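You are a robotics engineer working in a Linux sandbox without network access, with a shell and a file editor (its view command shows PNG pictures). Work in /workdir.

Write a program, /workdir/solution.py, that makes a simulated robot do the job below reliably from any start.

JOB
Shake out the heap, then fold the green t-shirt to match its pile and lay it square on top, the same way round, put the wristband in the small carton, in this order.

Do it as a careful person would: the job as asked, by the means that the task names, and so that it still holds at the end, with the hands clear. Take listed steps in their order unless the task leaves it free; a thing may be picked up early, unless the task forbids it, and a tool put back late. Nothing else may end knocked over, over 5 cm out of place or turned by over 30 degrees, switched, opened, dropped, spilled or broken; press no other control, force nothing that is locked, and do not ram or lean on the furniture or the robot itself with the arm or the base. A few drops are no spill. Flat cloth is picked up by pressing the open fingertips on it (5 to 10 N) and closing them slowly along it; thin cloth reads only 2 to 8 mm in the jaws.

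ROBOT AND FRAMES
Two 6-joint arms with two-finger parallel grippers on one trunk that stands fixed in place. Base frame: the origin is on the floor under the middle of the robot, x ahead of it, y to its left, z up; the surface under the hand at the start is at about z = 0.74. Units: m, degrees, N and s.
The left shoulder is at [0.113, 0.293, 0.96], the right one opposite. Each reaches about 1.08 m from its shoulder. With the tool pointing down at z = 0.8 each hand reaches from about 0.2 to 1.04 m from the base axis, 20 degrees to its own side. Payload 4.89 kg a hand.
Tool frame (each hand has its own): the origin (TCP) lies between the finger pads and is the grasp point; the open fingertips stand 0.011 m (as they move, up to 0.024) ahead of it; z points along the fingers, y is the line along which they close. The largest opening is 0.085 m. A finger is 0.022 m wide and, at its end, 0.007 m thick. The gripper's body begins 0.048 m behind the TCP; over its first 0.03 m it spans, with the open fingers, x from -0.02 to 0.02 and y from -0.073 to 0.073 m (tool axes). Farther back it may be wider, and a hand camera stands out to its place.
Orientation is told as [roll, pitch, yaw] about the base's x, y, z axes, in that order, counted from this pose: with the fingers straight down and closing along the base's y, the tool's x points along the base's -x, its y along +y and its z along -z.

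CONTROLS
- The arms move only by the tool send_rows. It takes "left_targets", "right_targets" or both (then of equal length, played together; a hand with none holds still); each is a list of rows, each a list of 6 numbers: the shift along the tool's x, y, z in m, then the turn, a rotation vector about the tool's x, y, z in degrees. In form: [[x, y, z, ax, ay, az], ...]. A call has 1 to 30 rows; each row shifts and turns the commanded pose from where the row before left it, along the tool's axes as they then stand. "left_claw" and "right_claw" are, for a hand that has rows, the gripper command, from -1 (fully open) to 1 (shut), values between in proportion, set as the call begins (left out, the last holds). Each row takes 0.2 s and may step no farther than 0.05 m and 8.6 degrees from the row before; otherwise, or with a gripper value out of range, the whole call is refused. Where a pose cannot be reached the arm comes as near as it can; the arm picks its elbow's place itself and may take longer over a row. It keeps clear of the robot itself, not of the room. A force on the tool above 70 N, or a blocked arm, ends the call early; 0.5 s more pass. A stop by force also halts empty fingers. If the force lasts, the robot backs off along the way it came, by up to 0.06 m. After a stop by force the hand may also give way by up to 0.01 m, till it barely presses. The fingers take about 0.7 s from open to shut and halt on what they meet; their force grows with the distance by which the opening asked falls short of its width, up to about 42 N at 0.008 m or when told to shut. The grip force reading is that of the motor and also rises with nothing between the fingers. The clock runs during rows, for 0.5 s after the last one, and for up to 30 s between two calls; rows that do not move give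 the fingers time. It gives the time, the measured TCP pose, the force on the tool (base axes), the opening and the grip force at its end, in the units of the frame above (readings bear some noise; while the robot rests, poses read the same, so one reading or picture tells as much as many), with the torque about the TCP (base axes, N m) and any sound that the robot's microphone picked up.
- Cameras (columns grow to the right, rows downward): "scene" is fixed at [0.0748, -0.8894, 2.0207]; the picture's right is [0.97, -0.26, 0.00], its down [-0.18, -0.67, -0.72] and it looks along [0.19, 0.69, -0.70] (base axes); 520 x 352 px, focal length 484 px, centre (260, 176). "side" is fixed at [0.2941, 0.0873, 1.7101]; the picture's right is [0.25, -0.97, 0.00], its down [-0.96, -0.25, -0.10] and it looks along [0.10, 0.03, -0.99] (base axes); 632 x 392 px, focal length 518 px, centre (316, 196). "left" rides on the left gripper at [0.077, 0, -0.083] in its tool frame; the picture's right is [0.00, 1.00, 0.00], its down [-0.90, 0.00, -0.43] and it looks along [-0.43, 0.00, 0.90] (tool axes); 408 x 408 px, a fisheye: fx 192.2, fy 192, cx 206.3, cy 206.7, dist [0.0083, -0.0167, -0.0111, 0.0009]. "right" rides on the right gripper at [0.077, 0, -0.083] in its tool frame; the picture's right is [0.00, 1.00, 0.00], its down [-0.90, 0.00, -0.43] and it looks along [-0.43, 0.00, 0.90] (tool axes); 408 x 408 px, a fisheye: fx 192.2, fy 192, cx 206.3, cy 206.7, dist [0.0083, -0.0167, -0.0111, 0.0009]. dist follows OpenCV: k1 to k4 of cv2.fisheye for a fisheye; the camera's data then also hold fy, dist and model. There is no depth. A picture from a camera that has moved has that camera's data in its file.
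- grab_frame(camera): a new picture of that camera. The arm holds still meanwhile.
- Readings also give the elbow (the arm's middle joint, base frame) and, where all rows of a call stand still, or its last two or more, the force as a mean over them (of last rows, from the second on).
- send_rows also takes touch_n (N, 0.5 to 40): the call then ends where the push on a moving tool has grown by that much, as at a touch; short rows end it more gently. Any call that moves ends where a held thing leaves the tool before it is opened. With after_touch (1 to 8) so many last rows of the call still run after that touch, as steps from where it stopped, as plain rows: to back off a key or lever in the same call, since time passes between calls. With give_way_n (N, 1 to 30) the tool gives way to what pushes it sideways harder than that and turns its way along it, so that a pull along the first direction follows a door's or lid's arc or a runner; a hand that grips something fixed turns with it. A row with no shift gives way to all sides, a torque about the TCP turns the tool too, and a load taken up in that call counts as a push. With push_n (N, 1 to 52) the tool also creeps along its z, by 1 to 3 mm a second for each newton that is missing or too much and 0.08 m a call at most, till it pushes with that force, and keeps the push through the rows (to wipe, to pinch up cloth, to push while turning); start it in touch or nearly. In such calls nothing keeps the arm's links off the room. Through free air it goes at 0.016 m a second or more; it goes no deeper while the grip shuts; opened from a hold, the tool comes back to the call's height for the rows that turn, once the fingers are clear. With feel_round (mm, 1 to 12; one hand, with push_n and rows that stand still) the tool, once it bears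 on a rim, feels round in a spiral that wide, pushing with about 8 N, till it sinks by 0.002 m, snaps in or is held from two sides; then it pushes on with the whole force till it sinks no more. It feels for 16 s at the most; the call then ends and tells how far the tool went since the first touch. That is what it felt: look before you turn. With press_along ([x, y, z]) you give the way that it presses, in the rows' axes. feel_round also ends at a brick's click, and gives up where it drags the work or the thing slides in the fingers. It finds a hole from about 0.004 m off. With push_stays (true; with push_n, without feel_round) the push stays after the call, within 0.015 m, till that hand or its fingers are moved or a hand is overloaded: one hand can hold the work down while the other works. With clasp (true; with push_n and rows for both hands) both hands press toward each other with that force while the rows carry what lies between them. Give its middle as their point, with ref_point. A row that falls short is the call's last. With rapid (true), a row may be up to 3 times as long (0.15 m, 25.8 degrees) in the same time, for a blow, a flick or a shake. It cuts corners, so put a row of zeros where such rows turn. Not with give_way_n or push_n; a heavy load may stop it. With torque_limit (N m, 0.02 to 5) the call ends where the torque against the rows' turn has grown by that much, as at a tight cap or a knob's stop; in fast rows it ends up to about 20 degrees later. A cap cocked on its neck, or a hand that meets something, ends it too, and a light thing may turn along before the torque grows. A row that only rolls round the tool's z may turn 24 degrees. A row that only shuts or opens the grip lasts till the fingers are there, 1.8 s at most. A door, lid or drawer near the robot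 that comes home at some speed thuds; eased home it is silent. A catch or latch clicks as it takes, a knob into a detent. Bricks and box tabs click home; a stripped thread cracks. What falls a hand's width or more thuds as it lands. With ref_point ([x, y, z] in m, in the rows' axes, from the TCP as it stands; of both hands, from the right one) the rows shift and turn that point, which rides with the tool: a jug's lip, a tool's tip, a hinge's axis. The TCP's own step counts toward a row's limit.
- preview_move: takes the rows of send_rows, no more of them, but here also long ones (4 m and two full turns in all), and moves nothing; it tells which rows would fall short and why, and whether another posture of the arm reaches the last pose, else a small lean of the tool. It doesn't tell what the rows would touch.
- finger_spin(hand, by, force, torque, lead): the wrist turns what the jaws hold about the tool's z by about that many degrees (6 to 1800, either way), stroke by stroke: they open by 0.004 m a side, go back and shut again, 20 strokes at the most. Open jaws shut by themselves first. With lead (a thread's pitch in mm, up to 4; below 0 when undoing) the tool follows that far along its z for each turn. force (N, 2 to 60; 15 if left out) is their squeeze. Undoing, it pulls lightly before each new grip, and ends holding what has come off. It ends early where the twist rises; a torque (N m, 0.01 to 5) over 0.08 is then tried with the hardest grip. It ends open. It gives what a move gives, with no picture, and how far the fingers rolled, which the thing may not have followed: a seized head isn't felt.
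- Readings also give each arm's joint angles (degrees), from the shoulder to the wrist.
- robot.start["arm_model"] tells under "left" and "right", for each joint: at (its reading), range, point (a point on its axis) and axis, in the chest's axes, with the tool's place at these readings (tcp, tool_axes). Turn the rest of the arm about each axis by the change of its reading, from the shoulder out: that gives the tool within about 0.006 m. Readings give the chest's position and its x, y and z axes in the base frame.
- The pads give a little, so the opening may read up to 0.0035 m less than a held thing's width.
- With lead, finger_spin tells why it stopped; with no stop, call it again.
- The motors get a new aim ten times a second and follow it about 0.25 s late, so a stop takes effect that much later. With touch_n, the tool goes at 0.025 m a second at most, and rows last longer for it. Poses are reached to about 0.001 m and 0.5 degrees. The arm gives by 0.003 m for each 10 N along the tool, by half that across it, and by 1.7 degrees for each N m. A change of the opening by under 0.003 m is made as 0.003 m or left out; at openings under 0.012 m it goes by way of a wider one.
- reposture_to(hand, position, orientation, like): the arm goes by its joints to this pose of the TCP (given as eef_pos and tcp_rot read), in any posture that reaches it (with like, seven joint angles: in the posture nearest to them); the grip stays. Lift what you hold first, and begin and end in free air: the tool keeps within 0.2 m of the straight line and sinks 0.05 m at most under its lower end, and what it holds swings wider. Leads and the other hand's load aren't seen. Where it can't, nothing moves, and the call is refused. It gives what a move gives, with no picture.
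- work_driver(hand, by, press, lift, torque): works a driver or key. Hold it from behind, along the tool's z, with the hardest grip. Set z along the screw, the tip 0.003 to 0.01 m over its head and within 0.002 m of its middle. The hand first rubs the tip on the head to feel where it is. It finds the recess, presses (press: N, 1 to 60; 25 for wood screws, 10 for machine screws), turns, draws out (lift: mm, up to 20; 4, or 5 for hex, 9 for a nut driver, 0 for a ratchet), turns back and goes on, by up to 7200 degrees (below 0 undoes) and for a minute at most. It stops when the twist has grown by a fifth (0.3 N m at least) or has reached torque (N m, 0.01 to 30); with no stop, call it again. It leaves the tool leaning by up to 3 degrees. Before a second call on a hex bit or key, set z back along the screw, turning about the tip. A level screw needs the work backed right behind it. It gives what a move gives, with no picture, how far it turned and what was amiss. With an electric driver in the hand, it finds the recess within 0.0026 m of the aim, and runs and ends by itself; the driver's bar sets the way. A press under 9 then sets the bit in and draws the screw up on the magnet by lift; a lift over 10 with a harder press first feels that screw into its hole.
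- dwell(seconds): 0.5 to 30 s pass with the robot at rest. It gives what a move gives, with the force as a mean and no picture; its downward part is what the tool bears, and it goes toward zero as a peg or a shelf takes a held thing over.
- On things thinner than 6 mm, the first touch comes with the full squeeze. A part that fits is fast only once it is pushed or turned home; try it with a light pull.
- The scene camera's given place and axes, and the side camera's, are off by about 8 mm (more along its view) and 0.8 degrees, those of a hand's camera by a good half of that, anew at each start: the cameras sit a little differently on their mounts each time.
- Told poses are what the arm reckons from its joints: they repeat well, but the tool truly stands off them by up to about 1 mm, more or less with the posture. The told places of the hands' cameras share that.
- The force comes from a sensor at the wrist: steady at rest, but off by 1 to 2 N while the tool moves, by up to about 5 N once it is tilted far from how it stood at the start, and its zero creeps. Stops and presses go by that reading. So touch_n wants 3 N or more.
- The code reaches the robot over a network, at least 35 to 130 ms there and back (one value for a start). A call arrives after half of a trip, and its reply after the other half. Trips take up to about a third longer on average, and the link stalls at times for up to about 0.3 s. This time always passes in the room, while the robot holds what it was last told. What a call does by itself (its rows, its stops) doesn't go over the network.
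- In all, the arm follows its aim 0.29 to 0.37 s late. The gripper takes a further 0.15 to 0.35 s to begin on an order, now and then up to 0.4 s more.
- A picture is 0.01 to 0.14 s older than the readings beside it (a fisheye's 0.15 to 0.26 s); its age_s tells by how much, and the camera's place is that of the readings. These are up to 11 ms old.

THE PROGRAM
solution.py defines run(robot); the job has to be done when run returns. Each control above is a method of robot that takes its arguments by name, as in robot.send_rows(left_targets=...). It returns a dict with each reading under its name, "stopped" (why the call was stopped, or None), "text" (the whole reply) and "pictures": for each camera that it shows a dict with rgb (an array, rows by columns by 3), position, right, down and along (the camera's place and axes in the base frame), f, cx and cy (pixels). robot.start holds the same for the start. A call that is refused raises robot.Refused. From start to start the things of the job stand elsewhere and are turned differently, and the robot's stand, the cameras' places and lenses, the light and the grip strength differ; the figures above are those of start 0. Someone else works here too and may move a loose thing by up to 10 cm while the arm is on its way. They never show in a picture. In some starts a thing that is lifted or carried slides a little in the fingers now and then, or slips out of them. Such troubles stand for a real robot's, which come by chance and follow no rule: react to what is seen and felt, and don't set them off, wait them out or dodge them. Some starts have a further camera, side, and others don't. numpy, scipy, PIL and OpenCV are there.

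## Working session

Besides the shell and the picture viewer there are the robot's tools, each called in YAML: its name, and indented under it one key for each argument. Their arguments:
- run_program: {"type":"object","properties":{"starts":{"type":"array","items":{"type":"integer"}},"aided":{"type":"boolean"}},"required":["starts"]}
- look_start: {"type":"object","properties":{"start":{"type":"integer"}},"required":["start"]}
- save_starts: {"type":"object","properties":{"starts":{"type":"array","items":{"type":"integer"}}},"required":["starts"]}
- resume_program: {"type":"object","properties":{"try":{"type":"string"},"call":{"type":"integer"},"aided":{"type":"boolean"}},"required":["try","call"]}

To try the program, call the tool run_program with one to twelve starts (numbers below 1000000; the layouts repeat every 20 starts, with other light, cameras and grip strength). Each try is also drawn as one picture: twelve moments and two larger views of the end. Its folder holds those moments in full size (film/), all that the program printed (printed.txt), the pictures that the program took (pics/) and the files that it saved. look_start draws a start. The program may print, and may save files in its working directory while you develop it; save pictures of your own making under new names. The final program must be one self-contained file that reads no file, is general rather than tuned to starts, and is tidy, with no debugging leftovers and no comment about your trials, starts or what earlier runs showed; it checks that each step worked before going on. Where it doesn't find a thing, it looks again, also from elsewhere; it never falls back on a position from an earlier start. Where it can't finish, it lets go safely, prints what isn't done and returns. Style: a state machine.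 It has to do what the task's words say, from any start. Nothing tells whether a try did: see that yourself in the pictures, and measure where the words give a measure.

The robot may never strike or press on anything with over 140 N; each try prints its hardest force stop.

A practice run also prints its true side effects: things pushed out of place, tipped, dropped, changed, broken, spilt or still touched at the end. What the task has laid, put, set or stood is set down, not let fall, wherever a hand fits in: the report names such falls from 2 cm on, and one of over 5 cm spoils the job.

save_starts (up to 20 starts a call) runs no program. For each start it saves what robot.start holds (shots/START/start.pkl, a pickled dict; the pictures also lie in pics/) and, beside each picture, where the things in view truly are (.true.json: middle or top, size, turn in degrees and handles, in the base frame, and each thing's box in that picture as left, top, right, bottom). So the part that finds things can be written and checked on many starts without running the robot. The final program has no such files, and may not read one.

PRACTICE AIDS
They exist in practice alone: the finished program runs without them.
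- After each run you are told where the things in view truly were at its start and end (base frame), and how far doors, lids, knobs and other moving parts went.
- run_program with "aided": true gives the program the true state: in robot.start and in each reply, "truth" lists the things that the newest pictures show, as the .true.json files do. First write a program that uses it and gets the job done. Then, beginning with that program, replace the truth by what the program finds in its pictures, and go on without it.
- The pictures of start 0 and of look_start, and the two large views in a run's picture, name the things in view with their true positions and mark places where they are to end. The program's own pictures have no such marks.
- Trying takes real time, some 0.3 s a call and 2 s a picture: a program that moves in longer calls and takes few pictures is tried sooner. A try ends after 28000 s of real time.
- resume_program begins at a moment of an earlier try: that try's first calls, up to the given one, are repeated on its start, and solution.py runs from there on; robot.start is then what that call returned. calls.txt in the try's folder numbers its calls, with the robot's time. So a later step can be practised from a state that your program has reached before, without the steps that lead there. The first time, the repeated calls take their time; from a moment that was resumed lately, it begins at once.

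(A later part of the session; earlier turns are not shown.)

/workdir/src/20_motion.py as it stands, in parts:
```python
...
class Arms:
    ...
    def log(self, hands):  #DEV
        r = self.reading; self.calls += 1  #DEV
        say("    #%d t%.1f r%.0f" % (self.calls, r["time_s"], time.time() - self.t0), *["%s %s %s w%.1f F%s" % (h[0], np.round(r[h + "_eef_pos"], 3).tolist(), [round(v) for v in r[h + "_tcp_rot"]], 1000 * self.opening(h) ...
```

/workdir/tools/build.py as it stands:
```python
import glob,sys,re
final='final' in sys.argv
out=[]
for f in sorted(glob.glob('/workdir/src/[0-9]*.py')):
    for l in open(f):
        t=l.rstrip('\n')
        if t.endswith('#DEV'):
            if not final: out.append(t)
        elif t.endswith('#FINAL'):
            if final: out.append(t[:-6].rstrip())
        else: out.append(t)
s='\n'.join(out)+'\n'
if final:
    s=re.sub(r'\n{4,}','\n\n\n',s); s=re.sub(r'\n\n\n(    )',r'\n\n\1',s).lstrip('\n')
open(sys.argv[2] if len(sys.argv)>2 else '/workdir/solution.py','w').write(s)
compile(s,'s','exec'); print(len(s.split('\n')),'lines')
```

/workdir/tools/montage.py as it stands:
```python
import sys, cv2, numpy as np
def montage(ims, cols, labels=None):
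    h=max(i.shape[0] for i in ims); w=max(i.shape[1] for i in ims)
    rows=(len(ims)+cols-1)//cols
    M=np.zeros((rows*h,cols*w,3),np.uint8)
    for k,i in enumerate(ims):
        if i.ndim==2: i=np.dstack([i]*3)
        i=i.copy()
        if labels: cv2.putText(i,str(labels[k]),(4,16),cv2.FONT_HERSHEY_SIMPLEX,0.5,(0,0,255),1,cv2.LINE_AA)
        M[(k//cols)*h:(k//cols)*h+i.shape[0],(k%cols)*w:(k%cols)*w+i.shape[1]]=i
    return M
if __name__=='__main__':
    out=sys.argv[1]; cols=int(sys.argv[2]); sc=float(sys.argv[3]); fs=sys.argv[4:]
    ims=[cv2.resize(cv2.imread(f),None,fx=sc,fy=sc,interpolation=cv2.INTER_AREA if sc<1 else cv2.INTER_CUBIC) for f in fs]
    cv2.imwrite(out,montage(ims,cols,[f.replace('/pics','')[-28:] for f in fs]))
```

run_program:
  starts: [175,170,177,152,163,172,232,237,161,165,166,168]
  aided: true

```text
start 175: the program ran to its end; ended at 424 s after 228 calls; force stops 0; side effects: none; picture: runs/037_start175/film.png
truly, at the start (base frame, m): green t-shirt middle [0.424, -0.02, 0.775], its own corners (two of the hem, then the upper outer ends) [[0.343, -0.015, 0.742], [0.419, 0.003, 0.741], [0.441, -0.118, 0.741], [0.363, 0.053, 0.743]], the middle of its top edge [0.515, -0.073, 0.741], 17% lying open; wristband middle [0.335, 0.302, 0.765], turned -119.0 degrees; band carton top [0.47, 0.353, 0.744], turned -71.0 degrees; small carton middle [0.47, 0.353, 0.765], turned -71.0 degrees
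truly, at the end (base frame, m): green t-shirt middle [0.56, -0.035, 0.743], its own corners (two of the hem, then the upper outer ends) [[0.818, 0.135, 0.752], [0.813, -0.195, 0.751], [0.433, -0.297, 0.749], [0.437, 0.222, 0.75]], the middle of its top edge [0.343, -0.037, 0.742], 97% lying open; wristband middle [0.335, 0.302, 0.765], turned -119.0 degrees; band carton top [0.47, 0.353, 0.744], turned -71.0 degrees; folded green t-shirt middle [0.365, -0.432, 0.771], turned -95.0 degrees; folded green t-shirt middle [0.374, -0.434, 0.75], turned -98.0 degrees
Not done: shaking out the heap; folding the t-shirt; laying it on its pile; putting the wristband in the carton

start 170: the program ran to its end; ended at 454 s after 255 calls; force stops 0; side effects: none; picture: runs/037_start170/film.png
truly, at the start (base frame, m): green t-shirt middle [0.474, -0.02, 0.775], its own corners (two of the hem, then the upper outer ends) [[0.393, -0.015, 0.742], [0.469, 0.003, 0.741], [0.491, -0.118, 0.741], [0.413, 0.053, 0.743]], the middle of its top edge [0.565, -0.073, 0.741], 17% lying open; wristband middle [0.32, 0.301, 0.765], turned -91.0 degrees; band carton top [0.501, 0.357, 0.744], turned -61.0 degrees; small carton middle [0.501, 0.357, 0.765], turned -61.0 degrees
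truly, at the end (base frame, m): green t-shirt middle [0.55, -0.046, 0.744], its own corners (two of the hem, then the upper outer ends) [[0.798, 0.136, 0.743], [0.812, -0.191, 0.748], [0.457, -0.25, 0.741], [0.412, 0.2, 0.749]], the middle of its top edge [0.332, -0.068, 0.742], 95% lying open; wristband middle [0.32, 0.301, 0.765], turned -91.0 degrees; band carton top [0.501, 0.357, 0.744], turned -61.0 degrees; folded green t-shirt middle [0.411, -0.461, 0.771], turned -83.0 degrees; folded green t-shirt middle [0.424, -0.452, 0.75], turned -86.0 degrees
Not done: shaking out the heap; folding the t-shirt; laying it on its pile; putting the wristband in the carton

start 177: the program ran to its end; ended at 440 s after 248 calls; force stops 0; side effects: none; picture: runs/037_start177/film.png
truly, at the start (base frame, m): green t-shirt middle [0.406, -0.04, 0.775], its own corners (two of the hem, then the upper outer ends) [[0.487, -0.045, 0.742], [0.411, -0.063, 0.741], [0.389, 0.058, 0.741], [0.467, -0.113, 0.743]], the middle of its top edge [0.315, 0.013, 0.741], 17% lying open; wristband middle [0.319, 0.274, 0.765], turned -84.0 degrees; band carton top [0.432, 0.293, 0.744], turned -81.0 degrees; small carton middle [0.432, 0.293, 0.765], turned -81.0 degrees
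truly, at the end (base frame, m): green t-shirt middle [0.554, -0.061, 0.743], its own corners (two of the hem, then the upper outer ends) [[0.811, 0.1, 0.748], [0.809, -0.236, 0.747], [0.43, -0.313, 0.756], [0.427, 0.204, 0.747]], the middle of its top edge [0.333, -0.061, 0.742], 98% lying open; wristband middle [0.319, 0.274, 0.765], turned -84.0 degrees; band carton top [0.432, 0.293, 0.744], turned -81.0 degrees; folded green t-shirt middle [0.35, -0.429, 0.771], turned -87.0 degrees; folded green t-shirt middle [0.361, -0.423, 0.75], turned -89.0 degrees
Not done: shaking out the heap; folding the t-shirt; laying it on its pile; putting the wristband in the carton

start 152: the program ran to its end; ended at 443 s after 239 calls; force stops 0; side effects: none; picture: runs/037_start152/film.png
truly, at the start (base frame, m): green t-shirt middle [0.475, -0.042, 0.777], its own corners (two of the hem, then the upper outer ends) [[0.487, -0.11, 0.742], [0.457, -0.065, 0.742], [0.465, 0.069, 0.741], [0.538, -0.056, 0.745]], the middle of its top edge [0.482, -0.008, 0.797], 16% lying open; wristband middle [0.349, 0.336, 0.765], turned -121.0 degrees; band carton top [0.512, 0.328, 0.744], turned -77.0 degrees; small carton middle [0.512, 0.328, 0.765], turned -77.0 degrees
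truly, at the end (base frame, m): green t-shirt middle [0.565, -0.046, 0.744], its own corners (two of the hem, then the upper outer ends) [[0.818, 0.109, 0.747], [0.813, -0.216, 0.756], [0.452, -0.214, 0.741], [0.461, 0.199, 0.755]], the middle of its top edge [0.349, -0.035, 0.742], 94% lying open; wristband middle [0.349, 0.336, 0.765], turned -121.0 degrees; band carton top [0.512, 0.328, 0.744], turned -77.0 degrees; folded green t-shirt middle [0.414, -0.441, 0.771], turned -88.0 degrees; folded green t-shirt middle [0.423, -0.435, 0.75], turned -90.0 degrees
shake: the cloth was missed
Not done: shaking out the heap; folding the t-shirt; laying it on its pile; putting the wristband in the carton

start 163: the program ran to its end; ended at 439 s after 240 calls; force stops 0; side effects: none; picture: runs/037_start163/film.png
truly, at the start (base frame, m): green t-shirt middle [0.475, -0.042, 0.777], its own corners (two of the hem, then the upper outer ends) [[0.487, -0.11, 0.742], [0.457, -0.065, 0.742], [0.465, 0.069, 0.741], [0.538, -0.056, 0.745]], the middle of its top edge [0.482, -0.008, 0.797], 16% lying open; wristband middle [0.331, 0.339, 0.765], turned -94.0 degrees; band carton top [0.493, 0.296, 0.744], turned -70.0 degrees; small carton middle [0.493, 0.296, 0.765], turned -70.0 degrees
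truly, at the end (base frame, m): green t-shirt middle [0.557, -0.054, 0.744], its own corners (two of the hem, then the upper outer ends) [[0.811, 0.105, 0.742], [0.807, -0.206, 0.748], [0.45, -0.311, 0.747], [0.443, 0.2, 0.75]], the middle of its top edge [0.344, -0.057, 0.742], 95% lying open; wristband middle [0.331, 0.339, 0.765], turned -94.0 degrees; band carton top [0.493, 0.296, 0.744], turned -70.0 degrees; folded green t-shirt middle [0.392, -0.433, 0.771], turned -90.0 degrees; folded green t-shirt middle [0.401, -0.43, 0.75], turned -93.0 degrees
shake: stopped in row 1 (right hand): the held thing left the tool; the commanded pose is now the measured one
Not done: shaking out the heap; folding the t-shirt; laying it on its pile; putting the wristband in the carton

start 172: the program ran to its end; ended at 443 s after 249 calls; force stops 0; side effects: none; picture: runs/037_start172/film.png
truly, at the start (base frame, m): green t-shirt middle [0.475, -0.042, 0.777], its own corners (two of the hem, then the upper outer ends) [[0.487, -0.11, 0.742], [0.457, -0.065, 0.742], [0.465, 0.069, 0.741], [0.538, -0.056, 0.745]], the middle of its top edge [0.482, -0.008, 0.797], 16% lying open; wristband middle [0.349, 0.336, 0.765], turned -121.0 degrees; band carton top [0.512, 0.328, 0.744], turned -77.0 degrees; small carton middle [0.512, 0.328, 0.765], turned -77.0 degrees
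truly, at the end (base frame, m): green t-shirt middle [0.554, -0.052, 0.743], its own corners (two of the hem, then the upper outer ends) [[0.806, 0.093, 0.742], [0.802, -0.22, 0.751], [0.423, -0.305, 0.745], [0.441, 0.212, 0.742]], the middle of its top edge [0.336, -0.043, 0.742], 96% lying open; wristband middle [0.349, 0.336, 0.765], turned -121.0 degrees; band carton top [0.512, 0.328, 0.744], turned -77.0 degrees; folded green t-shirt middle [0.414, -0.441, 0.771], turned -88.0 degrees; folded green t-shirt middle [0.423, -0.435, 0.75], turned -90.0 degrees
shake: stopped in row 1 (right hand): the held thing left the tool; the commanded pose is now the measured one
Not done: shaking out the heap; folding the t-shirt; laying it on its pile; putting the wristband in the carton

start 232: the program ran to its end; ended at 421 s after 240 calls; force stops 0; side effects: none; picture: runs/037_start232/film.png
truly, at the start (base frame, m): green t-shirt middle [0.475, -0.042, 0.777], its own corners (two of the hem, then the upper outer ends) [[0.487, -0.11, 0.742], [0.457, -0.065, 0.742], [0.465, 0.069, 0.741], [0.538, -0.056, 0.745]], the middle of its top edge [0.482, -0.008, 0.797], 16% lying open; wristband middle [0.349, 0.336, 0.765], turned -121.0 degrees; band carton top [0.512, 0.328, 0.744], turned -77.0 degrees; small carton middle [0.512, 0.328, 0.765], turned -77.0 degrees
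truly, at the end (base frame, m): green t-shirt middle [0.557, -0.048, 0.744], its own corners (two of the hem, then the upper outer ends) [[0.811, 0.111, 0.742], [0.811, -0.2, 0.751], [0.431, -0.308, 0.745], [0.444, 0.153, 0.748]], the middle of its top edge [0.338, -0.052, 0.742], 95% lying open; wristband middle [0.349, 0.336, 0.765], turned -121.0 degrees; band carton top [0.512, 0.328, 0.744], turned -77.0 degrees; folded green t-shirt middle [0.415, -0.44, 0.771], turned -88.0 degrees; folded green t-shirt middle [0.424, -0.435, 0.75], turned -90.0 degrees
shake: the cloth was missed
Not done: shaking out the heap; folding the t-shirt; laying it on its pile; putting the wristband in the carton

start 237: the program ran to its end; ended at 441 s after 250 calls; force stops 0; side effects: none; picture: runs/037_start237/film.png
truly, at the start (base frame, m): green t-shirt middle [0.406, -0.04, 0.775], its own corners (two of the hem, then the upper outer ends) [[0.487, -0.044, 0.742], [0.411, -0.063, 0.741], [0.389, 0.058, 0.741], [0.467, -0.113, 0.743]], the middle of its top edge [0.315, 0.013, 0.741], 17% lying open; wristband middle [0.319, 0.274, 0.765], turned -84.0 degrees; band carton top [0.432, 0.293, 0.744], turned -81.0 degrees; small carton middle [0.432, 0.293, 0.765], turned -81.0 degrees
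truly, at the end (base frame, m): green t-shirt middle [0.573, -0.062, 0.743], its own corners (two of the hem, then the upper outer ends) [[0.835, 0.092, 0.742], [0.821, -0.235, 0.751], [0.454, -0.31, 0.752], [0.472, 0.193, 0.75]], the middle of its top edge [0.351, -0.049, 0.742], 97% lying open; wristband middle [0.319, 0.274, 0.765], turned -84.0 degrees; band carton top [0.432, 0.293, 0.744], turned -81.0 degrees; folded green t-shirt middle [0.35, -0.429, 0.771], turned -87.0 degrees; folded green t-shirt middle [0.361, -0.423, 0.75], turned -89.0 degrees
Not done: shaking out the heap; folding the t-shirt; laying it on its pile; putting the wristband in the carton

start 161: the program ran to its end; ended at 454 s after 249 calls; force stops 0; side effects: none; picture: runs/037_start161/film.png
truly, at the start (base frame, m): green t-shirt middle [0.455, -0.018, 0.777], its own corners (two of the hem, then the upper outer ends) [[0.443, 0.05, 0.742], [0.473, 0.005, 0.742], [0.465, -0.129, 0.741], [0.392, -0.004, 0.745]], the middle of its top edge [0.448, -0.052, 0.797], 16% lying open; wristband middle [0.364, 0.278, 0.765], turned -113.0 degrees; band carton top [0.516, 0.341, 0.744], turned -110.0 degrees; small carton middle [0.516, 0.341, 0.765], turned -110.0 degrees
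truly, at the end (base frame, m): green t-shirt middle [0.562, -0.037, 0.744], its own corners (two of the hem, then the upper outer ends) [[0.825, 0.115, 0.742], [0.811, -0.211, 0.752], [0.425, -0.29, 0.741], [0.461, 0.152, 0.741]], the middle of its top edge [0.343, -0.024, 0.742], 95% lying open; wristband middle [0.364, 0.278, 0.765], turned -113.0 degrees; band carton top [0.516, 0.341, 0.744], turned -110.0 degrees; folded green t-shirt middle [0.425, -0.429, 0.771], turned -75.0 degrees; folded green t-shirt middle [0.435, -0.417, 0.75], turned -78.0 degrees
Not done: shaking out the heap; folding the t-shirt; laying it on its pile; putting the wristband in the carton

start 165: the program ran to its end; ended at 432 s after 231 calls; force stops 0; side effects: none; picture: runs/037_start165/film.png
truly, at the start (base frame, m): green t-shirt middle [0.405, -0.018, 0.777], its own corners (two of the hem, then the upper outer ends) [[0.393, 0.05, 0.742], [0.423, 0.005, 0.742], [0.415, -0.129, 0.741], [0.342, -0.004, 0.745]], the middle of its top edge [0.398, -0.052, 0.797], 16% lying open; wristband middle [0.314, 0.281, 0.765], turned -94.0 degrees; band carton top [0.472, 0.359, 0.744], turned -110.0 degrees; small carton middle [0.472, 0.359, 0.765], turned -110.0 degrees
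truly, at the end (base frame, m): green t-shirt middle [0.554, -0.055, 0.743], its own corners (two of the hem, then the upper outer ends) [[0.809, 0.103, 0.742], [0.808, -0.208, 0.752], [0.431, -0.316, 0.745], [0.426, 0.205, 0.748]], the middle of its top edge [0.336, -0.06, 0.742], 96% lying open; wristband middle [0.314, 0.281, 0.765], turned -94.0 degrees; band carton top [0.472, 0.359, 0.744], turned -110.0 degrees; folded green t-shirt middle [0.363, -0.447, 0.771], turned -83.0 degrees; folded green t-shirt middle [0.375, -0.437, 0.75], turned -86.0 degrees
Not done: shaking out the heap; folding the t-shirt; laying it on its pile; putting the wristband in the carton

start 166: the program ran to its end; ended at 458 s after 253 calls; force stops 0; side effects: none; picture: runs/037_start166/film.png
truly, at the start (base frame, m): green t-shirt middle [0.456, -0.04, 0.775], its own corners (two of the hem, then the upper outer ends) [[0.537, -0.045, 0.742], [0.461, -0.063, 0.741], [0.439, 0.058, 0.741], [0.517, -0.113, 0.743]], the middle of its top edge [0.365, 0.013, 0.741], 17% lying open; wristband middle [0.317, 0.339, 0.765], turned -106.0 degrees; band carton top [0.454, 0.364, 0.744], turned -90.0 degrees; small carton middle [0.454, 0.364, 0.765], turned -90.0 degrees
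truly, at the end (base frame, m): green t-shirt middle [0.566, -0.033, 0.743], its own corners (two of the hem, then the upper outer ends) [[0.822, 0.119, 0.742], [0.821, -0.206, 0.751], [0.455, -0.228, 0.741], [0.449, 0.23, 0.744]], the middle of its top edge [0.346, -0.03, 0.742], 95% lying open; wristband middle [0.317, 0.339, 0.765], turned -106.0 degrees; band carton top [0.454, 0.364, 0.744], turned -90.0 degrees; folded green t-shirt middle [0.411, -0.452, 0.771], turned -83.0 degrees; folded green t-shirt middle [0.423, -0.443, 0.75], turned -86.0 degrees
Not done: shaking out the heap; folding the t-shirt; laying it on its pile; putting the wristband in the carton

start 168: the program ran to its end; ended at 431 s after 233 calls; force stops 0; side effects: none; picture: runs/037_start168/film.png
truly, at the start (base frame, m): green t-shirt middle [0.455, -0.018, 0.777], its own corners (two of the hem, then the upper outer ends) [[0.443, 0.05, 0.742], [0.473, 0.006, 0.742], [0.465, -0.129, 0.741], [0.392, -0.004, 0.745]], the middle of its top edge [0.448, -0.052, 0.797], 16% lying open; wristband middle [0.342, 0.277, 0.765], turned -105.0 degrees; band carton top [0.484, 0.363, 0.744], turned -71.0 degrees; small carton middle [0.484, 0.363, 0.765], turned -71.0 degrees
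truly, at the end (base frame, m): green t-shirt middle [0.567, -0.067, 0.743], its own corners (two of the hem, then the upper outer ends) [[0.817, 0.092, 0.742], [0.825, -0.215, 0.75], [0.449, -0.329, 0.744], [0.435, 0.193, 0.749]], the middle of its top edge [0.35, -0.079, 0.742], 95% lying open; wristband middle [0.342, 0.277, 0.765], turned -105.0 degrees; band carton top [0.484, 0.363, 0.744], turned -71.0 degrees; folded green t-shirt middle [0.405, -0.454, 0.771], turned -93.0 degrees; folded green t-shirt middle [0.414, -0.454, 0.75], turned -96.0 degrees
Not done: shaking out the heap; folding the t-shirt; laying it on its pile; putting the wristband in the carton
```

```bash
cd /workdir; for d in runs/037_*; do echo "=== $d"; grep -E "^(V |flat\?|mount|short|span|== (spread|tug|shake)|SETBACK|camera)" $d/log.txt | cut -c1-150; done | head -330
```

```text
=== runs/037_start152
mount left -3.6
mount right 1.5
camera left [-6.8  2.1]
camera right [ 2.2 -5. ]
== shake t 28.4 calls 27
SETBACK the cloth was missed
== shake t 51.5 calls 40
== shake t 75.2 calls 52
== shake t 114.6 calls 71
== shake t 164.8 calls 92
== spread t 202.6 calls 113
V {'end': [(0.115, 0.075, 0), (0.1, 0.033, 0)]}
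span 0.334 0.299
short 0.0
flat? 0 [0.168 0.168 0.17  0.168 0.166 0.17 ] -0.003 [1.1  1.19]
== tug t 228.8 calls 126
flat? 1 [0.166 0.166 0.169 0.167 0.166 0.168] 0.002 [1.05 1.12]
== spread t 241.9 calls 134
V {'end': [(0.16, 0.07, -10), (0.1, 0.035, -25)]}
span 0.329 0.294
short 0.0
flat? -5 [0.167 0.17  0.17  0.17  0.172 0.168] 0.008 [1.02 1.3 ]
== tug t 268.3 calls 147
flat? -4 [0.168 0.169 0.17  0.17  0.171 0.168] 0.009 [1.05 1.33]
== spread t 281.0 calls 155
V {}
span 0.33 0.295
short 0.0
flat? -3 [0.172 0.17  0.17  0.17  0.17  0.171] 0.006 [1.11 1.27]
== tug t 307.8 calls 168
flat? -3 [0.17  0.168 0.169 0.169 0.17  0.171] 0.012 [1.12 1.3 ]
== spread t 320.6 calls 176
V {'inset': -0.002}
span 0.331 0.296
short 0.0
flat? 0 [0.173 0.169 0.17  0.17  0.167 0.169] 0.01 [1.31 0.95]
== tug t 346.5 calls 189
flat? 1 [0.172 0.168 0.17  0.17  0.166 0.169] 0.013 [1.33 0.88]
== spread t 359.6 calls 197
V {'inset': 0.013}
span 0.329 0.294
short 0.0
flat? -3 [0.169 0.175 0.169 0.17  0.167 0.153] -0.009 [1.1  1.19]
== tug t 385.8 calls 210
flat? -3 [0.168 0.173 0.17  0.172 0.17  0.157] 0.007 [1.16 1.08]
== spread t 398.2 calls 218
V {'end': [(0.115, 0.075, 0), (0.1, 0.033, 0)]}
span 0.332 0.297
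short 0.0
flat? -3 [0.167 0.174 0.173 0.172 0.174 0.169] 0.008 [0.99 0.93]
== tug t 429.3 calls 231
flat? -3 [0.166 0.173 0.172 0.171 0.173 0.167] 0.012 [1.13 0.91]
== spread t 443.0 calls 239
=== runs/037_start161
mount left -4.6
mount right -0.2
camera left [-1.2  3. ]
camera right [0.6 4.7]
== shake t 27.1 calls 27
== shake t 64.1 calls 44
== spread t 99.1 calls 63
V {'inset': 0.013}
span 0.324 0.289
short 0.0
flat? -3 [0.166 0.171 0.169 0.167 0.165 0.17 ] -0.015 [1.14 1.34]
== tug t 130.1 calls 76
flat? -5 [0.165 0.171 0.167 0.168 0.169 0.168] 0.003 [1.14 1.35]
== spread t 142.6 calls 84
V {'end': [(0.115, 0.075, 0), (0.1, 0.033, 0)]}
span 0.329 0.294
short 0.0
flat? 3 [0.17  0.165 0.169 0.168 0.166 0.171] -0.0 [1.4  1.23]
== tug t 171.7 calls 97
flat? 3 [0.173 0.166 0.171 0.171 0.168 0.171] 0.007 [1.43 1.14]
== spread t 183.4 calls 105
V {'end': [(0.16, 0.07, -10), (0.1, 0.035, -25)]}
span 0.312 0.292
short 0.0
flat? -2 [0.172 0.169 0.172 0.172 0.169 0.171] 0.002 [1.36 1.29]
== tug t 208.8 calls 117
flat? -2 [0.172 0.167 0.171 0.171 0.171 0.171] 0.012 [1.33 1.29]
== spread t 221.1 calls 125
V {}
span 0.312 0.292
short 0.0
flat? -1 [0.172 0.17  0.172 0.172 0.17  0.173] 0.004 [1.37 1.31]
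== tug t 246.2 calls 137
flat? -1 [0.172 0.168 0.17  0.172 0.17  0.172] 0.01 [1.37 1.29]
== spread t 258.5 calls 145
V {'inset': -0.002}
span 0.328 0.293
short 0.0
flat? 2 [0.173 0.169 0.172 0.172 0.169 0.172] 0.005 [1.29 1.18]
== tug t 285.3 calls 158
flat? 2 [0.175 0.169 0.172 0.173 0.169 0.17 ] 0.008 [1.42 1.21]
== spread t 298.0 calls 166
V {'inset': 0.013}
span 0.328 0.293
short 0.0
flat? -3 [0.171 0.175 0.172 0.174 0.172 0.168] -0.007 [1.17 1.37]
== tug t 327.3 calls 179
flat? -4 [0.171 0.173 0.171 0.173 0.172 0.168] 0.011 [1.28 1.35]
== spread t 338.9 calls 187
V {'end': [(0.115, 0.075, 0), (0.1, 0.033, 0)]}
span 0.328 0.293
short 0.0
flat? 3 [0.172 0.171 0.171 0.17  0.168 0.167] 0.003 [1.33 1.29]
== tug t 364.7 calls 200
flat? 2 [0.171 0.171 0.171 0.171 0.169 0.167] 0.011 [1.33 1.32]
== spread t 378.0 calls 208
V {'end': [(0.16, 0.07, -10), (0.1, 0.035, -25)]}
span 0.313 0.293
short 0.0
flat? -1 [0.176 0.172 0.172 0.173 0.169 0.168] 0.01 [0.9  1.33]
== tug t 402.9 calls 220
flat? -2 [0.173 0.171 0.17  0.172 0.17  0.167] 0.014 [0.83 1.31]
== spread t 415.3 calls 228
V {}
span 0.329 0.294
short 0.0
flat? -4 [0.174 0.176 0.173 0.175 0.172 0.168] 0.01 [0.74 1.4 ]
== tug t 441.6 calls 241
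flat? -5 [0.172 0.175 0.172 0.173 0.173 0.167] 0.013 [0.7  1.41]
== spread t 454.0 calls 249
=== runs/037_start163
mount left 1.5
mount right 3.0
camera left [1.4 3.5]
camera right [3.2 0. ]
== shake t 27.6 calls 27
SETBACK stopped in row 1 (right hand): the held thing left the tool; the commanded pose is now the measured one
== shake t 41.7 calls 35
== shake t 86.7 calls 54
== shake t 127.2 calls 74
== spread t 165.4 calls 92
V {'end': [(0.115, 0.075, 0), (0.1, 0.033, 0)]}
span 0.344 0.294
short 0.0
flat? 5 [0.168 0.162 0.167 0.167 0.162 0.166] 0.0 [1.08 0.56]
== tug t 192.8 calls 106
flat? 5 [0.167 0.162 0.169 0.167 0.162 0.167] 0.0 [1.05 0.57]
== spread t 206.2 calls 114
V {'end': [(0.16, 0.07, -10), (0.1, 0.035, -25)]}
span 0.334 0.299
short 0.0
flat? 0 [0.169 0.169 0.172 0.17  0.165 0.172] 0.001 [1.08 0.65]
== tug t 234.1 calls 127
flat? 0 [0.167 0.165 0.169 0.169 0.163 0.168] 0.001 [1.07 0.64]
== spread t 246.8 calls 135
V {}
span 0.332 0.297
short 0.0
flat? 4 [0.169 0.163 0.17  0.168 0.168 0.174] 0.007 [1.13 0.7 ]
== tug t 272.4 calls 148
flat? 4 [0.167 0.164 0.17  0.169 0.168 0.173] 0.002 [1.14 0.72]
== spread t 285.5 calls 156
V {'inset': -0.002}
span 0.334 0.299
short 0.0
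flat? 3 [0.171 0.16  0.169 0.165 0.164 0.175] 0.008 [1.19 0.69]
== tug t 313.0 calls 169
flat? 2 [0.17  0.159 0.167 0.166 0.165 0.173] 0.005 [1.25 0.74]
== spread t 325.5 calls 177
V {'inset': 0.013}
span 0.334 0.299
short 0.0
flat? 1 [0.174 0.161 0.169 0.167 0.166 0.174] 0.004 [1.17 0.82]
== tug t 350.9 calls 190
flat? 1 [0.172 0.16  0.169 0.168 0.167 0.174] 0.004 [1.18 0.82]
== spread t 363.0 calls 198
V {'end': [(0.115, 0.075, 0), (0.1, 0.033, 0)]}
span 0.33 0.295
short 0.0
flat? -1 [0.171 0.169 0.17  0.17  0.169 0.171] 0.005 [1.15 0.88]
== tug t 388.8 calls 211
flat? 0 [0.167 0.167 0.169 0.169 0.171 0.171] 0.004 [1.07 0.87]
== spread t 401.0 calls 219
V {'end': [(0.16, 0.07, -10), (0.1, 0.035, -25)]}
span 0.331 0.296
short 0.0
flat? 1 [0.172 0.174 0.172 0.172 0.172 0.172] 0.008 [1.22 1.25]
== tug t 426.7 calls 232
flat? 1 [0.169 0.172 0.171 0.171 0.172 0.169] 0.004 [1.2  1.21]
== spread t 438.9 calls 240
=== runs/037_start165
mount left -1.3
mount right 0.4
camera left [-1.9  0.8]
camera right [-2.7 -1.5]
== shake t 25.5 calls 27
== shake t 61.8 calls 45
== spread t 99.9 calls 63
V {'inset': 0.013}
span 0.325 0.29
short 0.0
flat? -2 [0.169 0.172 0.171 0.168 0.168 0.174] -0.002 [1.19 1.45]
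== tug t 132.2 calls 76
flat? -2 [0.169 0.168 0.168 0.168 0.167 0.174] 0.011 [1.32 1.31]
== spread t 145.4 calls 84
V {'end': [(0.115, 0.075, 0), (0.1, 0.033, 0)]}
span 0.324 0.289
short 0.0
flat? -2 [0.173 0.172 0.172 0.17  0.169 0.172] 0.006 [0.96 1.44]
== tug t 173.5 calls 97
flat? -1 [0.172 0.168 0.171 0.169 0.168 0.176] 0.012 [0.93 1.36]
== spread t 186.9 calls 105
V {'end': [(0.16, 0.07, -10), (0.1, 0.035, -25)]}
span 0.33 0.295
short 0.0
flat? 2 [0.172 0.168 0.169 0.168 0.165 0.173] 0.007 [0.75 1.24]
== tug t 214.2 calls 118
flat? 0 [0.174 0.171 0.169 0.167 0.164 0.168] 0.009 [0.86 1.31]
== spread t 227.6 calls 126
V {}
span 0.328 0.293
short 0.0
flat? 2 [0.172 0.167 0.17  0.17  0.167 0.172] 0.009 [0.96 1.13]
== tug t 254.8 calls 139
flat? 1 [0.177 0.168 0.171 0.171 0.166 0.172] 0.011 [1.11 1.18]
== spread t 268.7 calls 147
V {'inset': -0.002}
span 0.33 0.295
short 0.0
flat? -1 [0.177 0.169 0.173 0.172 0.168 0.172] 0.011 [0.98 1.24]
== tug t 296.9 calls 160
flat? -1 [0.176 0.17  0.172 0.172 0.169 0.171] 0.013 [1.02 1.31]
== spread t 309.9 calls 168
V {'inset': 0.013}
span 0.335 0.3
short 0.0
flat? -5 [0.173 0.179 0.174 0.174 0.174 0.166] 0.007 [0.94 1.51]
== tug t 337.9 calls 181
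flat? -5 [0.172 0.177 0.173 0.173 0.173 0.167] 0.01 [0.91 1.49]
== spread t 350.8 calls 189
V {'end': [(0.115, 0.075, 0), (0.1, 0.033, 0)]}
span 0.33 0.295
short 0.0
flat? 2 [0.173 0.171 0.172 0.173 0.169 0.169] 0.005 [1.24 1.32]
== tug t 377.8 calls 202
flat? 2 [0.175 0.174 0.172 0.173 0.17  0.168] 0.015 [1.46 1.32]
== spread t 390.7 calls 210
V {'end': [(0.16, 0.07, -10), (0.1, 0.035, -25)]}
span 0.331 0.296
short 0.0
flat? 3 [0.176 0.171 0.171 0.171 0.165 0.172] 0.006 [1.4 1.2]
== tug t 417.8 calls 223
flat? 0 [0.175 0.171 0.17  0.172 0.168 0.168] 0.011 [1.43 1.33]
== spread t 431.7 calls 231
=== runs/037_start166
mount left -6.8
mount right -0.7
camera left [0.8 0.8]
camera right [-0.3 -1.5]
== shake t 27.4 calls 27
== shake t 67.6 calls 46
== spread t 106.9 calls 65
V {'end': [(0.115, 0.075, 0), (0.1, 0.033, 0)]}
span 0.328 0.293
short 0.0
flat? -2 [0.167 0.164 0.165 0.165 0.165 0.171] 0.003 [1.25 1.23]
== tug t 132.7 calls 78
flat? -3 [0.166 0.162 0.164 0.163 0.163 0.17 ] 0.01 [1.23 1.18]
== spread t 144.2 calls 86
V {'end': [(0.16, 0.07, -10), (0.1, 0.035, -25)]}
span 0.328 0.293
short 0.0
flat? -2 [0.17  0.167 0.166 0.166 0.165 0.17 ] 0.002 [1.37 1.31]
== tug t 169.7 calls 99
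flat? -3 [0.166 0.165 0.165 0.165 0.166 0.169] 0.01 [1.25 1.29]
== spread t 182.1 calls 107
V {}
span 0.327 0.292
short 0.0
flat? -4 [0.17  0.169 0.168 0.168 0.167 0.169] 0.006 [1.32 0.94]
== tug t 208.7 calls 120
flat? -4 [0.167 0.166 0.165 0.166 0.168 0.168] 0.012 [1.27 1.19]
== spread t 221.6 calls 128
V {'inset': -0.002}
span 0.328 0.293
short 0.0
flat? -5 [0.165 0.173 0.168 0.169 0.172 0.168] 0.009 [1.14 1.45]
== tug t 247.4 calls 141
flat? -4 [0.168 0.167 0.166 0.167 0.169 0.169] 0.013 [1.3  1.28]
== spread t 259.1 calls 149
V {'inset': 0.013}
span 0.314 0.294
short 0.0
flat? -2 [0.167 0.171 0.169 0.17  0.171 0.17 ] -0.002 [1.27 1.42]
== tug t 287.6 calls 161
flat? -1 [0.167 0.169 0.168 0.167 0.17  0.17 ] 0.011 [1.27 1.3 ]
== spread t 300.2 calls 169
V {'end': [(0.115, 0.075, 0), (0.1, 0.033, 0)]}
span 0.328 0.293
short 0.0
flat? -4 [0.17  0.17  0.17  0.169 0.171 0.17 ] 0.003 [0.68 1.28]
== tug t 326.6 calls 182
flat? -4 [0.168 0.169 0.168 0.168 0.169 0.17 ] 0.009 [0.68 1.3 ]
== spread t 338.8 calls 190
V {'end': [(0.16, 0.07, -10), (0.1, 0.035, -25)]}
span 0.331 0.296
short 0.0
flat? -4 [0.169 0.171 0.17  0.17  0.171 0.17 ] 0.006 [1.27 1.31]
== tug t 364.5 calls 203
flat? -3 [0.168 0.169 0.168 0.169 0.171 0.17 ] 0.011 [1.24 1.34]
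== spread t 377.5 calls 211
V {}
span 0.332 0.297
short 0.0
flat? 1 [0.172 0.17  0.17  0.17  0.169 0.174] 0.004 [1.37 1.32]
== tug t 405.0 calls 224
flat? 1 [0.173 0.168 0.17  0.168 0.168 0.173] 0.01 [1.41 1.25]
== spread t 418.1 calls 232
V {'inset': -0.002}
span 0.329 0.294
short 0.0
flat? -3 [0.173 0.172 0.17  0.171 0.169 0.17 ] 0.008 [1.38 1.02]
== tug t 444.8 calls 245
flat? -2 [0.172 0.171 0.168 0.169 0.169 0.171] 0.013 [1.37 0.95]
== spread t 457.4 calls 253
=== runs/037_start168
mount left 7.1
mount right 2.4
camera left [1.2 0.5]
camera right [ 3.8 -5.6]
== shake t 26.6 calls 27
== shake t 65.3 calls 46
== spread t 105.0 calls 65
V {'end': [(0.16, 0.07, -10), (0.1, 0.035, -25)]}
span 0.323 0.288
```

```bash
cd /workdir; cat > tmp/t45.py <<'E'
import sys,glob,re,ast,numpy as np,collections
run=sys.argv[1]
R=collections.defaultdict(list)
for d in sorted(glob.glob(f'runs/{run}_*')):
    L=open(d+'/log.txt').read().split('\n')
    cur=None; n=0; row=[]
    for i,l in enumerate(L):
        if l.startswith('V '): cur=[l[2:],[],n]; n+=1; R[l[2:]].append(cur); row.append(cur)
        elif l.startswith('== shake'): cur=None
        elif l.startswith('flat?') and cur is not None:
            m=re.match(r'flat\? (\S+) \[(.*?)\] (\S+) \[(.*?)\]',l)
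            # true length
            tr=[x for x in L[max(0,i-6):i] if x.strip().startswith('truth')]
            tl=None
            if tr:
                t=ast.literal_eval(tr[-1].strip()[6:]); oc=np.array(t['own_corners']); tl=np.linalg.norm(oc[:2,:2].mean(0)-np.array(t['neck'][:2]))
            cur[1].append((round(1000*float(m[3])),round(1000*tl) if tl else None,[float(x) for x in m[4].split()]))
    print(d[-8:],[l for l in L if l.startswith('mount left')],' '.join('%s'%[(a,b) for a,b,c in r[1]] for r in row))
for k,v in R.items():
    print(k); print('  first  ',[r[1][0][0] if r[1] else None for r in v if r[2]==0],'later',[r[1][0][0] if r[1] else None for r in v if r[2]>0])
    print('  true   ',[r[1][0][1] if r[1] else None for r in v])
    print('  tugged ',[r[1][1][0] if len(r[1])>1 else None for r in v])
    print('  sleeve ',[min(r[1][0][2]) if r[1] else None for r in v])
E
python tmp/t45.py 037; grep -h "    off" runs/037_start161/log.txt | awk 'NR%8<2' | head -40; grep -h SETBACK runs/037*/log.txt; grep -h "^short" runs/037*/log.txt | sort | uniq -c
```

```text
start152 ['mount left -3.6'] [(-3, 453), (2, 462)] [(8, 462), (9, 463)] [(6, 462), (12, 467)] [(10, 465), (13, 471)] [(-9, 437), (7, 467)] [(8, 461), (12, 467)]
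start161 ['mount left -4.6'] [(-15, 434), (3, 468)] [(0, 459), (7, 474)] [(2, 465), (12, 476)] [(4, 470), (10, 476)] [(5, 472), (8, 475)] [(-7, 448), (11, 474)] [(3, 460), (11, 475)] [(10, 471), (14, 476)] [(10, 469), (13, 476)]
start163 ['mount left 1.5'] [(0, 437), (0, 442)] [(1, 448), (1, 453)] [(7, 451), (2, 455)] [(8, 441), (5, 447)] [(4, 451), (4, 458)] [(5, 456), (4, 463)] [(8, 459), (4, 465)]
start165 ['mount left -1.3'] [(-2, 457), (11, 467)] [(6, 462), (12, 469)] [(7, 468), (9, 474)] [(9, 468), (11, 472)] [(11, 466), (13, 470)] [(7, 467), (10, 471)] [(5, 467), (15, 474)] [(6, 464), (11, 473)]
start166 ['mount left -6.8'] [(3, 463), (10, 475)] [(2, 462), (10, 475)] [(6, 470), (12, 476)] [(9, 469), (13, 474)] [(-2, 458), (11, 475)] [(3, 469), (9, 473)] [(6, 470), (11, 473)] [(4, 469), (10, 473)] [(8, 471), (13, 476)]
start168 ['mount left 7.1'] [(5, 471), (8, 474)] [(1, 464), (9, 476)] [(7, 470), (12, 473)] [(1, 459), (4, 472)] [(3, 459), (12, 474)] [(6, 466), (11, 473)] [(2, 460), (11, 473)] [(6, 468), (10, 471)]
start170 ['mount left -12.6'] [(4, 470), (8, 475)] [(-3, 462), (9, 473)] [(4, 468), (10, 474)] [(6, 469), (10, 474)] [(2, 466), (11, 475)] [(6, 468), (7, 472)] [(1, 466), (12, 475)] [(8, 469), (10, 475)] [(9, 471), (12, 475)]
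start172 ['mount left -4.3'] [(-3, 444)] [(6, 449), (9, 459)] [(5, 466), (7, 469)] [(2, 458), (9, 471)] [(2, 460), (11, 471)] [(2, 457), (8, 468)] [(-1, 458), (8, 467)] [(8, 470), (12, 471)] [(1, 459), (8, 468)]
start175 ['mount left -17.1'] [(-1, 464), (6, 472)] [(-10, 454), (4, 471)] [(-3, 462), (7, 475)] [(0, 459), (8, 474)] [(0, 459), (8, 473)] [(4, 466), (11, 475)] [(-12, 436), (8, 474)] [(-2, 457), (9, 473)]
start177 ['mount left 5.9'] [(4, 470), (11, 476)] [(3, 467), (10, 474)] [(5, 467), (10, 474)] [(9, 469), (12, 476)] [(-1, 458), (10, 474)] [(6, 470), (12, 477)] [(8, 469), (15, 477)]
start232 ['mount left 3.2'] [(0, 456), (3, 464)] [(5, 463), (8, 473)] [(7, 466), (8, 473)] [(7, 465), (9, 470)] [(10, 469), (7, 471)] [(9, 470), (5, 473)] [(6, 464), (9, 473)]
start237 ['mount left -4.1'] [(0, 465)] [(7, 461), (15, 477)] [(7, 466), (13, 476)] [(11, 471), (16, 477)] [(2, 461), (10, 475)] [(6, 461), (8, 473)] [(10, 469), (10, 473)] [(7, 469), (13, 475)] [(13, 473), (16, 478)]
{'end': [(0.115, 0.075, 0), (0.1, 0.033, 0)]}
  first   [-3, 0, 3, 4, 0] later [8, 0, 3, 5, 6, 5, 3, 3, 4, 8, 2, -3, -2, 6, 7, 6]
  true    [453, 461, 459, 460, 437, 456, 462, 467, 463, 469, 459, 468, 469, 460, 462, 457, 470, 470, 466, 465, 461]
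  tugged  [2, 12, 7, 11, 0, 4, 12, 15, 10, 9, 12, 10, 10, 11, 7, 9, 11, 12, 8, None, 8]
  sleeve  [1.1, 0.93, 1.23, 1.29, 0.56, 0.88, 0.96, 1.24, 1.23, 0.68, 1.28, 1.25, 0.99, 1.22, 1.2, 1.24, 1.36, 1.4, 0.98, 0.03, 0.96]
{'end': [(0.16, 0.07, -10), (0.1, 0.035, -25)]}
  first   [5, -3] later [8, 2, 10, 1, 8, 7, 6, 2, 6, 6, 6, 9, 2, 0, 3, 8, 7, 7, 10]
  true    [462, 465, 471, 448, 459, 468, 464, 462, 470, 471, 466, 469, 471, 444, 457, 459, 467, 469, 465, 461, 469]
  tugged  [9, 12, 14, 1, 4, 9, 11, 10, 11, 8, 11, 10, 12, None, 8, 8, 10, 15, 9, 15, 10]
  sleeve  [1.02, 1.29, 0.9, 0.65, 1.22, 0.75, 1.2, 1.31, 1.27, 1.3, 1.25, 1.3, 0.81, 0.79, 1.02, 1.29, 0.95, 1.08, 1.08, 0.99, 1.19]
{}
  first   [] later [6, 4, 10, 7, 9, 6, 4, 1, 2, 2, 6, -1, 0, 5, 10, 7, 7]
  true    [462, 470, 469, 451, 468, 470, 469, 464, 460, 466, 449, 458, 459, 467, 469, 466, 469]
  tugged  [12, 10, 13, 2, 11, 12, 10, 9, 11, 11, 9, 8, 8, 10, 7, 13, 13]
  sleeve  [1.11, 1.31, 0.74, 0.7, 0.96, 0.94, 1.32, 1.38, 1.25, 1.25, 0.91, 0.97, 1.27, 1.29, 0.9, 0.91, 1.18]
{'inset': -0.002}
  first   [4, -1, 0] later [10, 5, 8, 11, 9, 8, 7, 6, 6, 5, 8, 4, 9, 9, 11, 13]
  true    [465, 472, 441, 466, 469, 471, 470, 468, 470, 468, 466, 470, 464, 466, 469, 456, 470, 471, 473]
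  tugged  [13, 8, 5, 13, 13, 13, 12, 10, 8, 7, 7, 12, 6, 11, 12, 3, 5, 16, 16]
  sleeve  [0.95, 1.18, 0.69, 0.98, 1.14, 1.02, 1.3, 1.13, 0.6, 0.84, 1.1, 1.17, 1.18, 1.25, 1.04, 0.72, 0.88, 1.27, 1.19]
{'inset': 0.013}
  first   [-15, -2] later [-9, -7, 4, 7, -2, 1, -3, 1, 2, 1, -10, -12, -1, 5, 6, 2]
  true    [437, 434, 448, 451, 457, 467, 458, 459, 462, 466, 458, 459, 454, 436, 458, 463, 464, 461]
  tugged  [7, 3, 11, 4, 11, 10, 11, 4, 9, 12, 9, 8, 4, 8, 10, 8, 9, 10]
  sleeve  [1.1, 1.14, 1.17, 0.82, 1.19, 0.94, 1.27, 1.32, 1.17, 1.17, 1.2, 1.22, 1.19, 1.25, 1.1, 0.97, 1.04, 0.85]
    off left [0.6 1.4 0.2] [0.  0.  0.1]
    off right [ 0.   0.5 -0.3] [-0.1  0.  -0.1]
    off left [-0.1  0.2 -0.3] [-0.2  0.  -0.2]
    off right [0.4 0.5 0.2] [0.2 0.2 0.1]
    off left [ 0.8 -0.6 -1.2] [ 0.1  0.  -0. ]
    off right [0.8 0.  0.4] [ 0.   0.1 -0.1]
    off left [ 0.5 -0.3 -0.9] [-0.  -0.1  0. ]
    off right [ 0.8  0.4 -1.2] [0.  0.  0.2]
    off left [ 0.  -0.2 -0.3] [ 0.  -0.1  0. ]
    off right [ 0.4  0.  -0.3] [ 0.1 -0.  -0. ]
    off left [-0.8  0.5 -0.8] [0.1 0.  0. ]
    off right [ 0.8  0.1 -0.8] [-0.1 -0.1 -0.1]
    off left [ 0.  -0.2 -0.1] [-0.   0.2  0.1]
    off right [ 0.2 -0.5 -0.4] [ 0.  -0.1  0.1]
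SETBACK the cloth was missed
SETBACK stopped in row 1 (right hand): the held thing left the tool; the commanded pose is now the measured one
SETBACK stopped in row 1 (right hand): the held thing left the tool; the commanded pose is now the measured one
SETBACK the cloth was missed
     95 short 0.0
      1 short 0.02
```

```bash
cd /workdir; cat tools/mock.py; cat tools/ed.py; python tools/build.py dev tmp/devbuild.py; sed -i 's/except Setback as e: res=f.{name} {J.sides}: {e}./except Setback as e:\n        import traceback; res=f"{name} {J.sides}: {e} "+" ".join("%s:%d"%(f.name,f.lineno) for f in traceback.extract_tb(e.__traceback__)[1:])/' tmp/t14b.py; timeout 550 python tmp/t14b.py
```

```text
# kinematic mock robot: replays given pictures
import sys,pickle,os,numpy as np
sys.path.insert(0,'/workdir/tools')
from cam import load
from scipy.spatial.transform import Rotation as Rot
G={}; exec(open('/workdir/tmp/devbuild.py').read(),G)
class Mock:
    class Refused(Exception): pass
    def __init__(s,layout,pics):
        s.start=pickle.load(open(f'/workdir/shots/{layout}/start.pkl','rb')); s.r={k:v for k,v in s.start.items() if k!='pictures'}
        s.A=G['Arms'](s,G['Room']()); s.pose=dict(s.A.pose); s.q={h:s.A.angles(h) for h in G['HANDS']}; s.pics=list(pics); s.t=0
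    def reply(s,stop=None):
        for h in s.pose:
            p,R=s.pose[h]; s.r[h+'_eef_pos']=p.tolist(); s.r[h+'_tcp_rot']=Rot.from_matrix(R@G['TOOL_DOWN']).as_euler('xyz',degrees=True).tolist()
            q=s.q[h]; s.r[h+'_joint angles']=[q[0],q[1],0,*q[2:]]
        s.r['time_s']=s.t; s.r['stopped']=stop; s.r['text']=''; return dict(s.r)
    def send_rows(s,**k):
        stop=None; track={h:[s.q[h]] for h in s.pose}
        for h in s.pose:
            rows=k.get(h+'_targets')
            if not rows: continue
            assert len(rows)<=30
            for r in rows:
                m=3 if k.get('rapid') else 1
                assert np.linalg.norm(r[:3])<=0.05*m and np.linalg.norm(r[3:])<=8.6*m,r
                p,R=s.pose[h]; s.pose[h]=(p+R@r[:3],R@Rot.from_rotvec(r[3:],degrees=True).as_matrix())
                s.q[h]=s.A.arm[h].solve(*s.pose[h],s.q[h]); assert s.q[h] is not None; track[h].append(s.q[h])
                if 'touch_n' in k and s.pose[h][0][2]<(0.8055 if s.pose[h][0][1]<-0.3 and s.pose[h][0][0]<0.62 else 0.765): stop='touch'; break
            if h+'_claw' in k: s.r[h+'_gripper_width']=max((1-k[h+'_claw'])/2*0.085,0.008 if "touch_n" in k or s.pose[h][0][2]<0.78 else 0)
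            n=len(rows)
        s.t+=0.2*n+0.6
        if hasattr(s,'gaps'):
            for i in range(n+1):
                a,b=[s.A.arm[h].balls(track[h][min(i,len(track[h])-1)]) for h in s.pose]
                s.gaps.append(((np.linalg.norm(a[:,None,:3]-b[None,:,:3],axis=2)-a[:,None,3]-b[None,:,3]).min(),(round(s.t),i,s.pose['left'][0].round(2).tolist())))
        return s.reply(stop)
    def dwell(s,seconds): return s.reply()
    def grab_frame(s,camera):
        r=s.reply(); r['pictures']={camera:load(s.pics.pop(0)) if camera in s.pose else None}; return r
class Ed:
    def __init__(s,p): s.p='/workdir/src/'+p; s.s=open(s.p).read()
    def rep(s,a,b):
        assert s.s.count(a)==1,(a,s.s.count(a)); s.s=s.s.replace(a,b); s.save()
    def between(s,a,b,new):
        assert s.s.count(a)==1,(a,s.s.count(a))
        i=s.s.index(a); j=s.s.index(b,i); s.s=s.s[:i]+new+s.s[j:]; s.save()
    def save(s): open(s.p,'w').write(s.s)
1429 lines
[np.float64(0.059)] (20, 3, [0.46, -0.08, 0.83]) 0.18 -0.04 (0.35, -0.429) 3 0 fold_side [-1]: the arms would meet fold_side:1209 turn_over:902 withdraw:788 move:287 ["hands ('left', 'right') 45"]
[np.float64(0.059)] (20, 3, [0.46, -0.08, 0.83]) 0.18 -0.04 (0.363, -0.447) 7 0 fold_side [-1]: the arms would meet fold_side:1209 turn_over:902 withdraw:788 move:287 ["hands ('left', 'right') 45"]
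[np.float64(0.059)] (21, 1, [0.46, -0.05, 0.88]) 0.23 -0.045 (0.41, -0.46) 7 0 fold_side [-1]: the arms would meet fold_side:1209 turn_over:902 withdraw:788 move:287 ["hands ('left', 'right') 45"]
[np.float64(0.059)] (20, 3, [0.46, -0.08, 0.83]) 0.18 -0.04 (0.365, -0.44) -5 0 fold_side [-1]: the arms would meet fold_side:1209 turn_over:902 withdraw:788 move:287 ["hands ('left', 'right') 45"]
[np.float64(0.059)] (20, 3, [0.46, -0.08, 0.83]) 0.18 -0.04 (0.365, -0.44) 10 0 fold_side [-1]: the arms would meet fold_side:1209 turn_over:902 withdraw:788 move:287 ["hands ('left', 'right') 45"]
[np.float64(0.055)] (19, 3, [0.46, -0.05, 0.83]) 0.23 -0.01 (0.44, -0.42) 26 0 fold_side [-1]: the arms would meet fold_side:1209 turn_over:902 withdraw:788 move:287 ["hands ('left', 'right') 45"]
[np.float64(0.059)] (20, 3, [0.46, -0.08, 0.83]) 0.23 -0.04 (0.445, -0.455) -8 0 fold_side [-1]: the arms would meet fold_side:1209 turn_over:902 withdraw:788 move:287 ["hands ('left', 'right') 45"]
[np.float64(0.028)] (19, 3, [0.5, -0.08, 0.83]) 0.285 -0.04 (0.475, -0.46) 0 0 fold_side [-1]: the arms would meet fold_side:1209 turn_over:902 withdraw:788 move:287 ["hands ('left', 'right') 45"]
[np.float64(0.028)] (19, 3, [0.5, 0.02, 0.83]) 0.285 0.055 (0.475, -0.35) 0 0 fold_side [-1]: the arms would meet fold_side:1209 turn_over:902 withdraw:788 move:287 ["hands ('left', 'right') 35"]
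[np.float64(0.023)] (35, 4, [0.66, 0.1, 1.15]) 0.285 0.055 (0.475, -0.35) 0 5 ok ["hands ('right', 'left') 45", "hands ('right', 'left') 45", 'lean 5']
[np.float64(0.005)] (23, 4, [0.66, 0.01, 1.15]) 0.285 -0.04 (0.475, -0.46) 0 -5 fold_side []: the arms would meet fold_side:1209 turn_over:902 withdraw:788 move:287 ["hands ('left', 'right') 45", "hands ('right', 'left') 25"]
```

```bash
cd /workdir; ls runs/037_start163/v*a.png | tr '\n' ' '; cat tools/strip.py; python - <<'E'
import cv2,glob,numpy as np
fs=sorted(glob.glob('runs/037_start163/v*a.png'))[4:12]
ims=[cv2.imread(f)[40:400,60:460] for f in fs]
cv2.imwrite('tmp/m.png',np.vstack([np.hstack(ims[:4]),np.hstack(ims[4:8])]))
E
```

```text
runs/037_start163/v027a.png runs/037_start163/v035a.png runs/037_start163/v054a.png runs/037_start163/v074a.png runs/037_start163/v092a.png runs/037_start163/v106a.png runs/037_start163/v114a.png runs/037_start163/v127a.png runs/037_start163/v135a.png runs/037_start163/v148a.png runs/037_start163/v156a.png runs/037_start163/v169a.png runs/037_start163/v177a.png runs/037_start163/v190a.png runs/037_start163/v198a.png runs/037_start163/v211a.png runs/037_start163/v219a.png runs/037_start163/v232a.png runs/037_start163/v240a.png # montage of the assess views of a run: one row per start
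import sys,glob,cv2,re
sys.path.insert(0,'/workdir/tools')
from montage import montage
run=sys.argv[1]; pat=sys.argv[2]; sc=float(sys.argv[3]); cols=int(sys.argv[4]); starts=sys.argv[5:]
ims=[];lab=[]
dirs=[f'/workdir/runs/{run}_start{s}' for s in starts] or sorted(glob.glob(f'/workdir/runs/{run}_*'),key=lambda d:int(d.split('start')[1]))
for d in dirs:
    for f in sorted(glob.glob(d+'/'+pat)):
        ims.append(cv2.resize(cv2.imread(f),None,fx=sc,fy=sc,interpolation=cv2.INTER_AREA if sc<1 else cv2.INTER_CUBIC)); lab.append(d.split('start')[1]+' '+f.split('/')[-1][:-4])
cv2.imwrite('/workdir/tmp/m.png',montage(ims,cols,lab)); print(len(ims))
```

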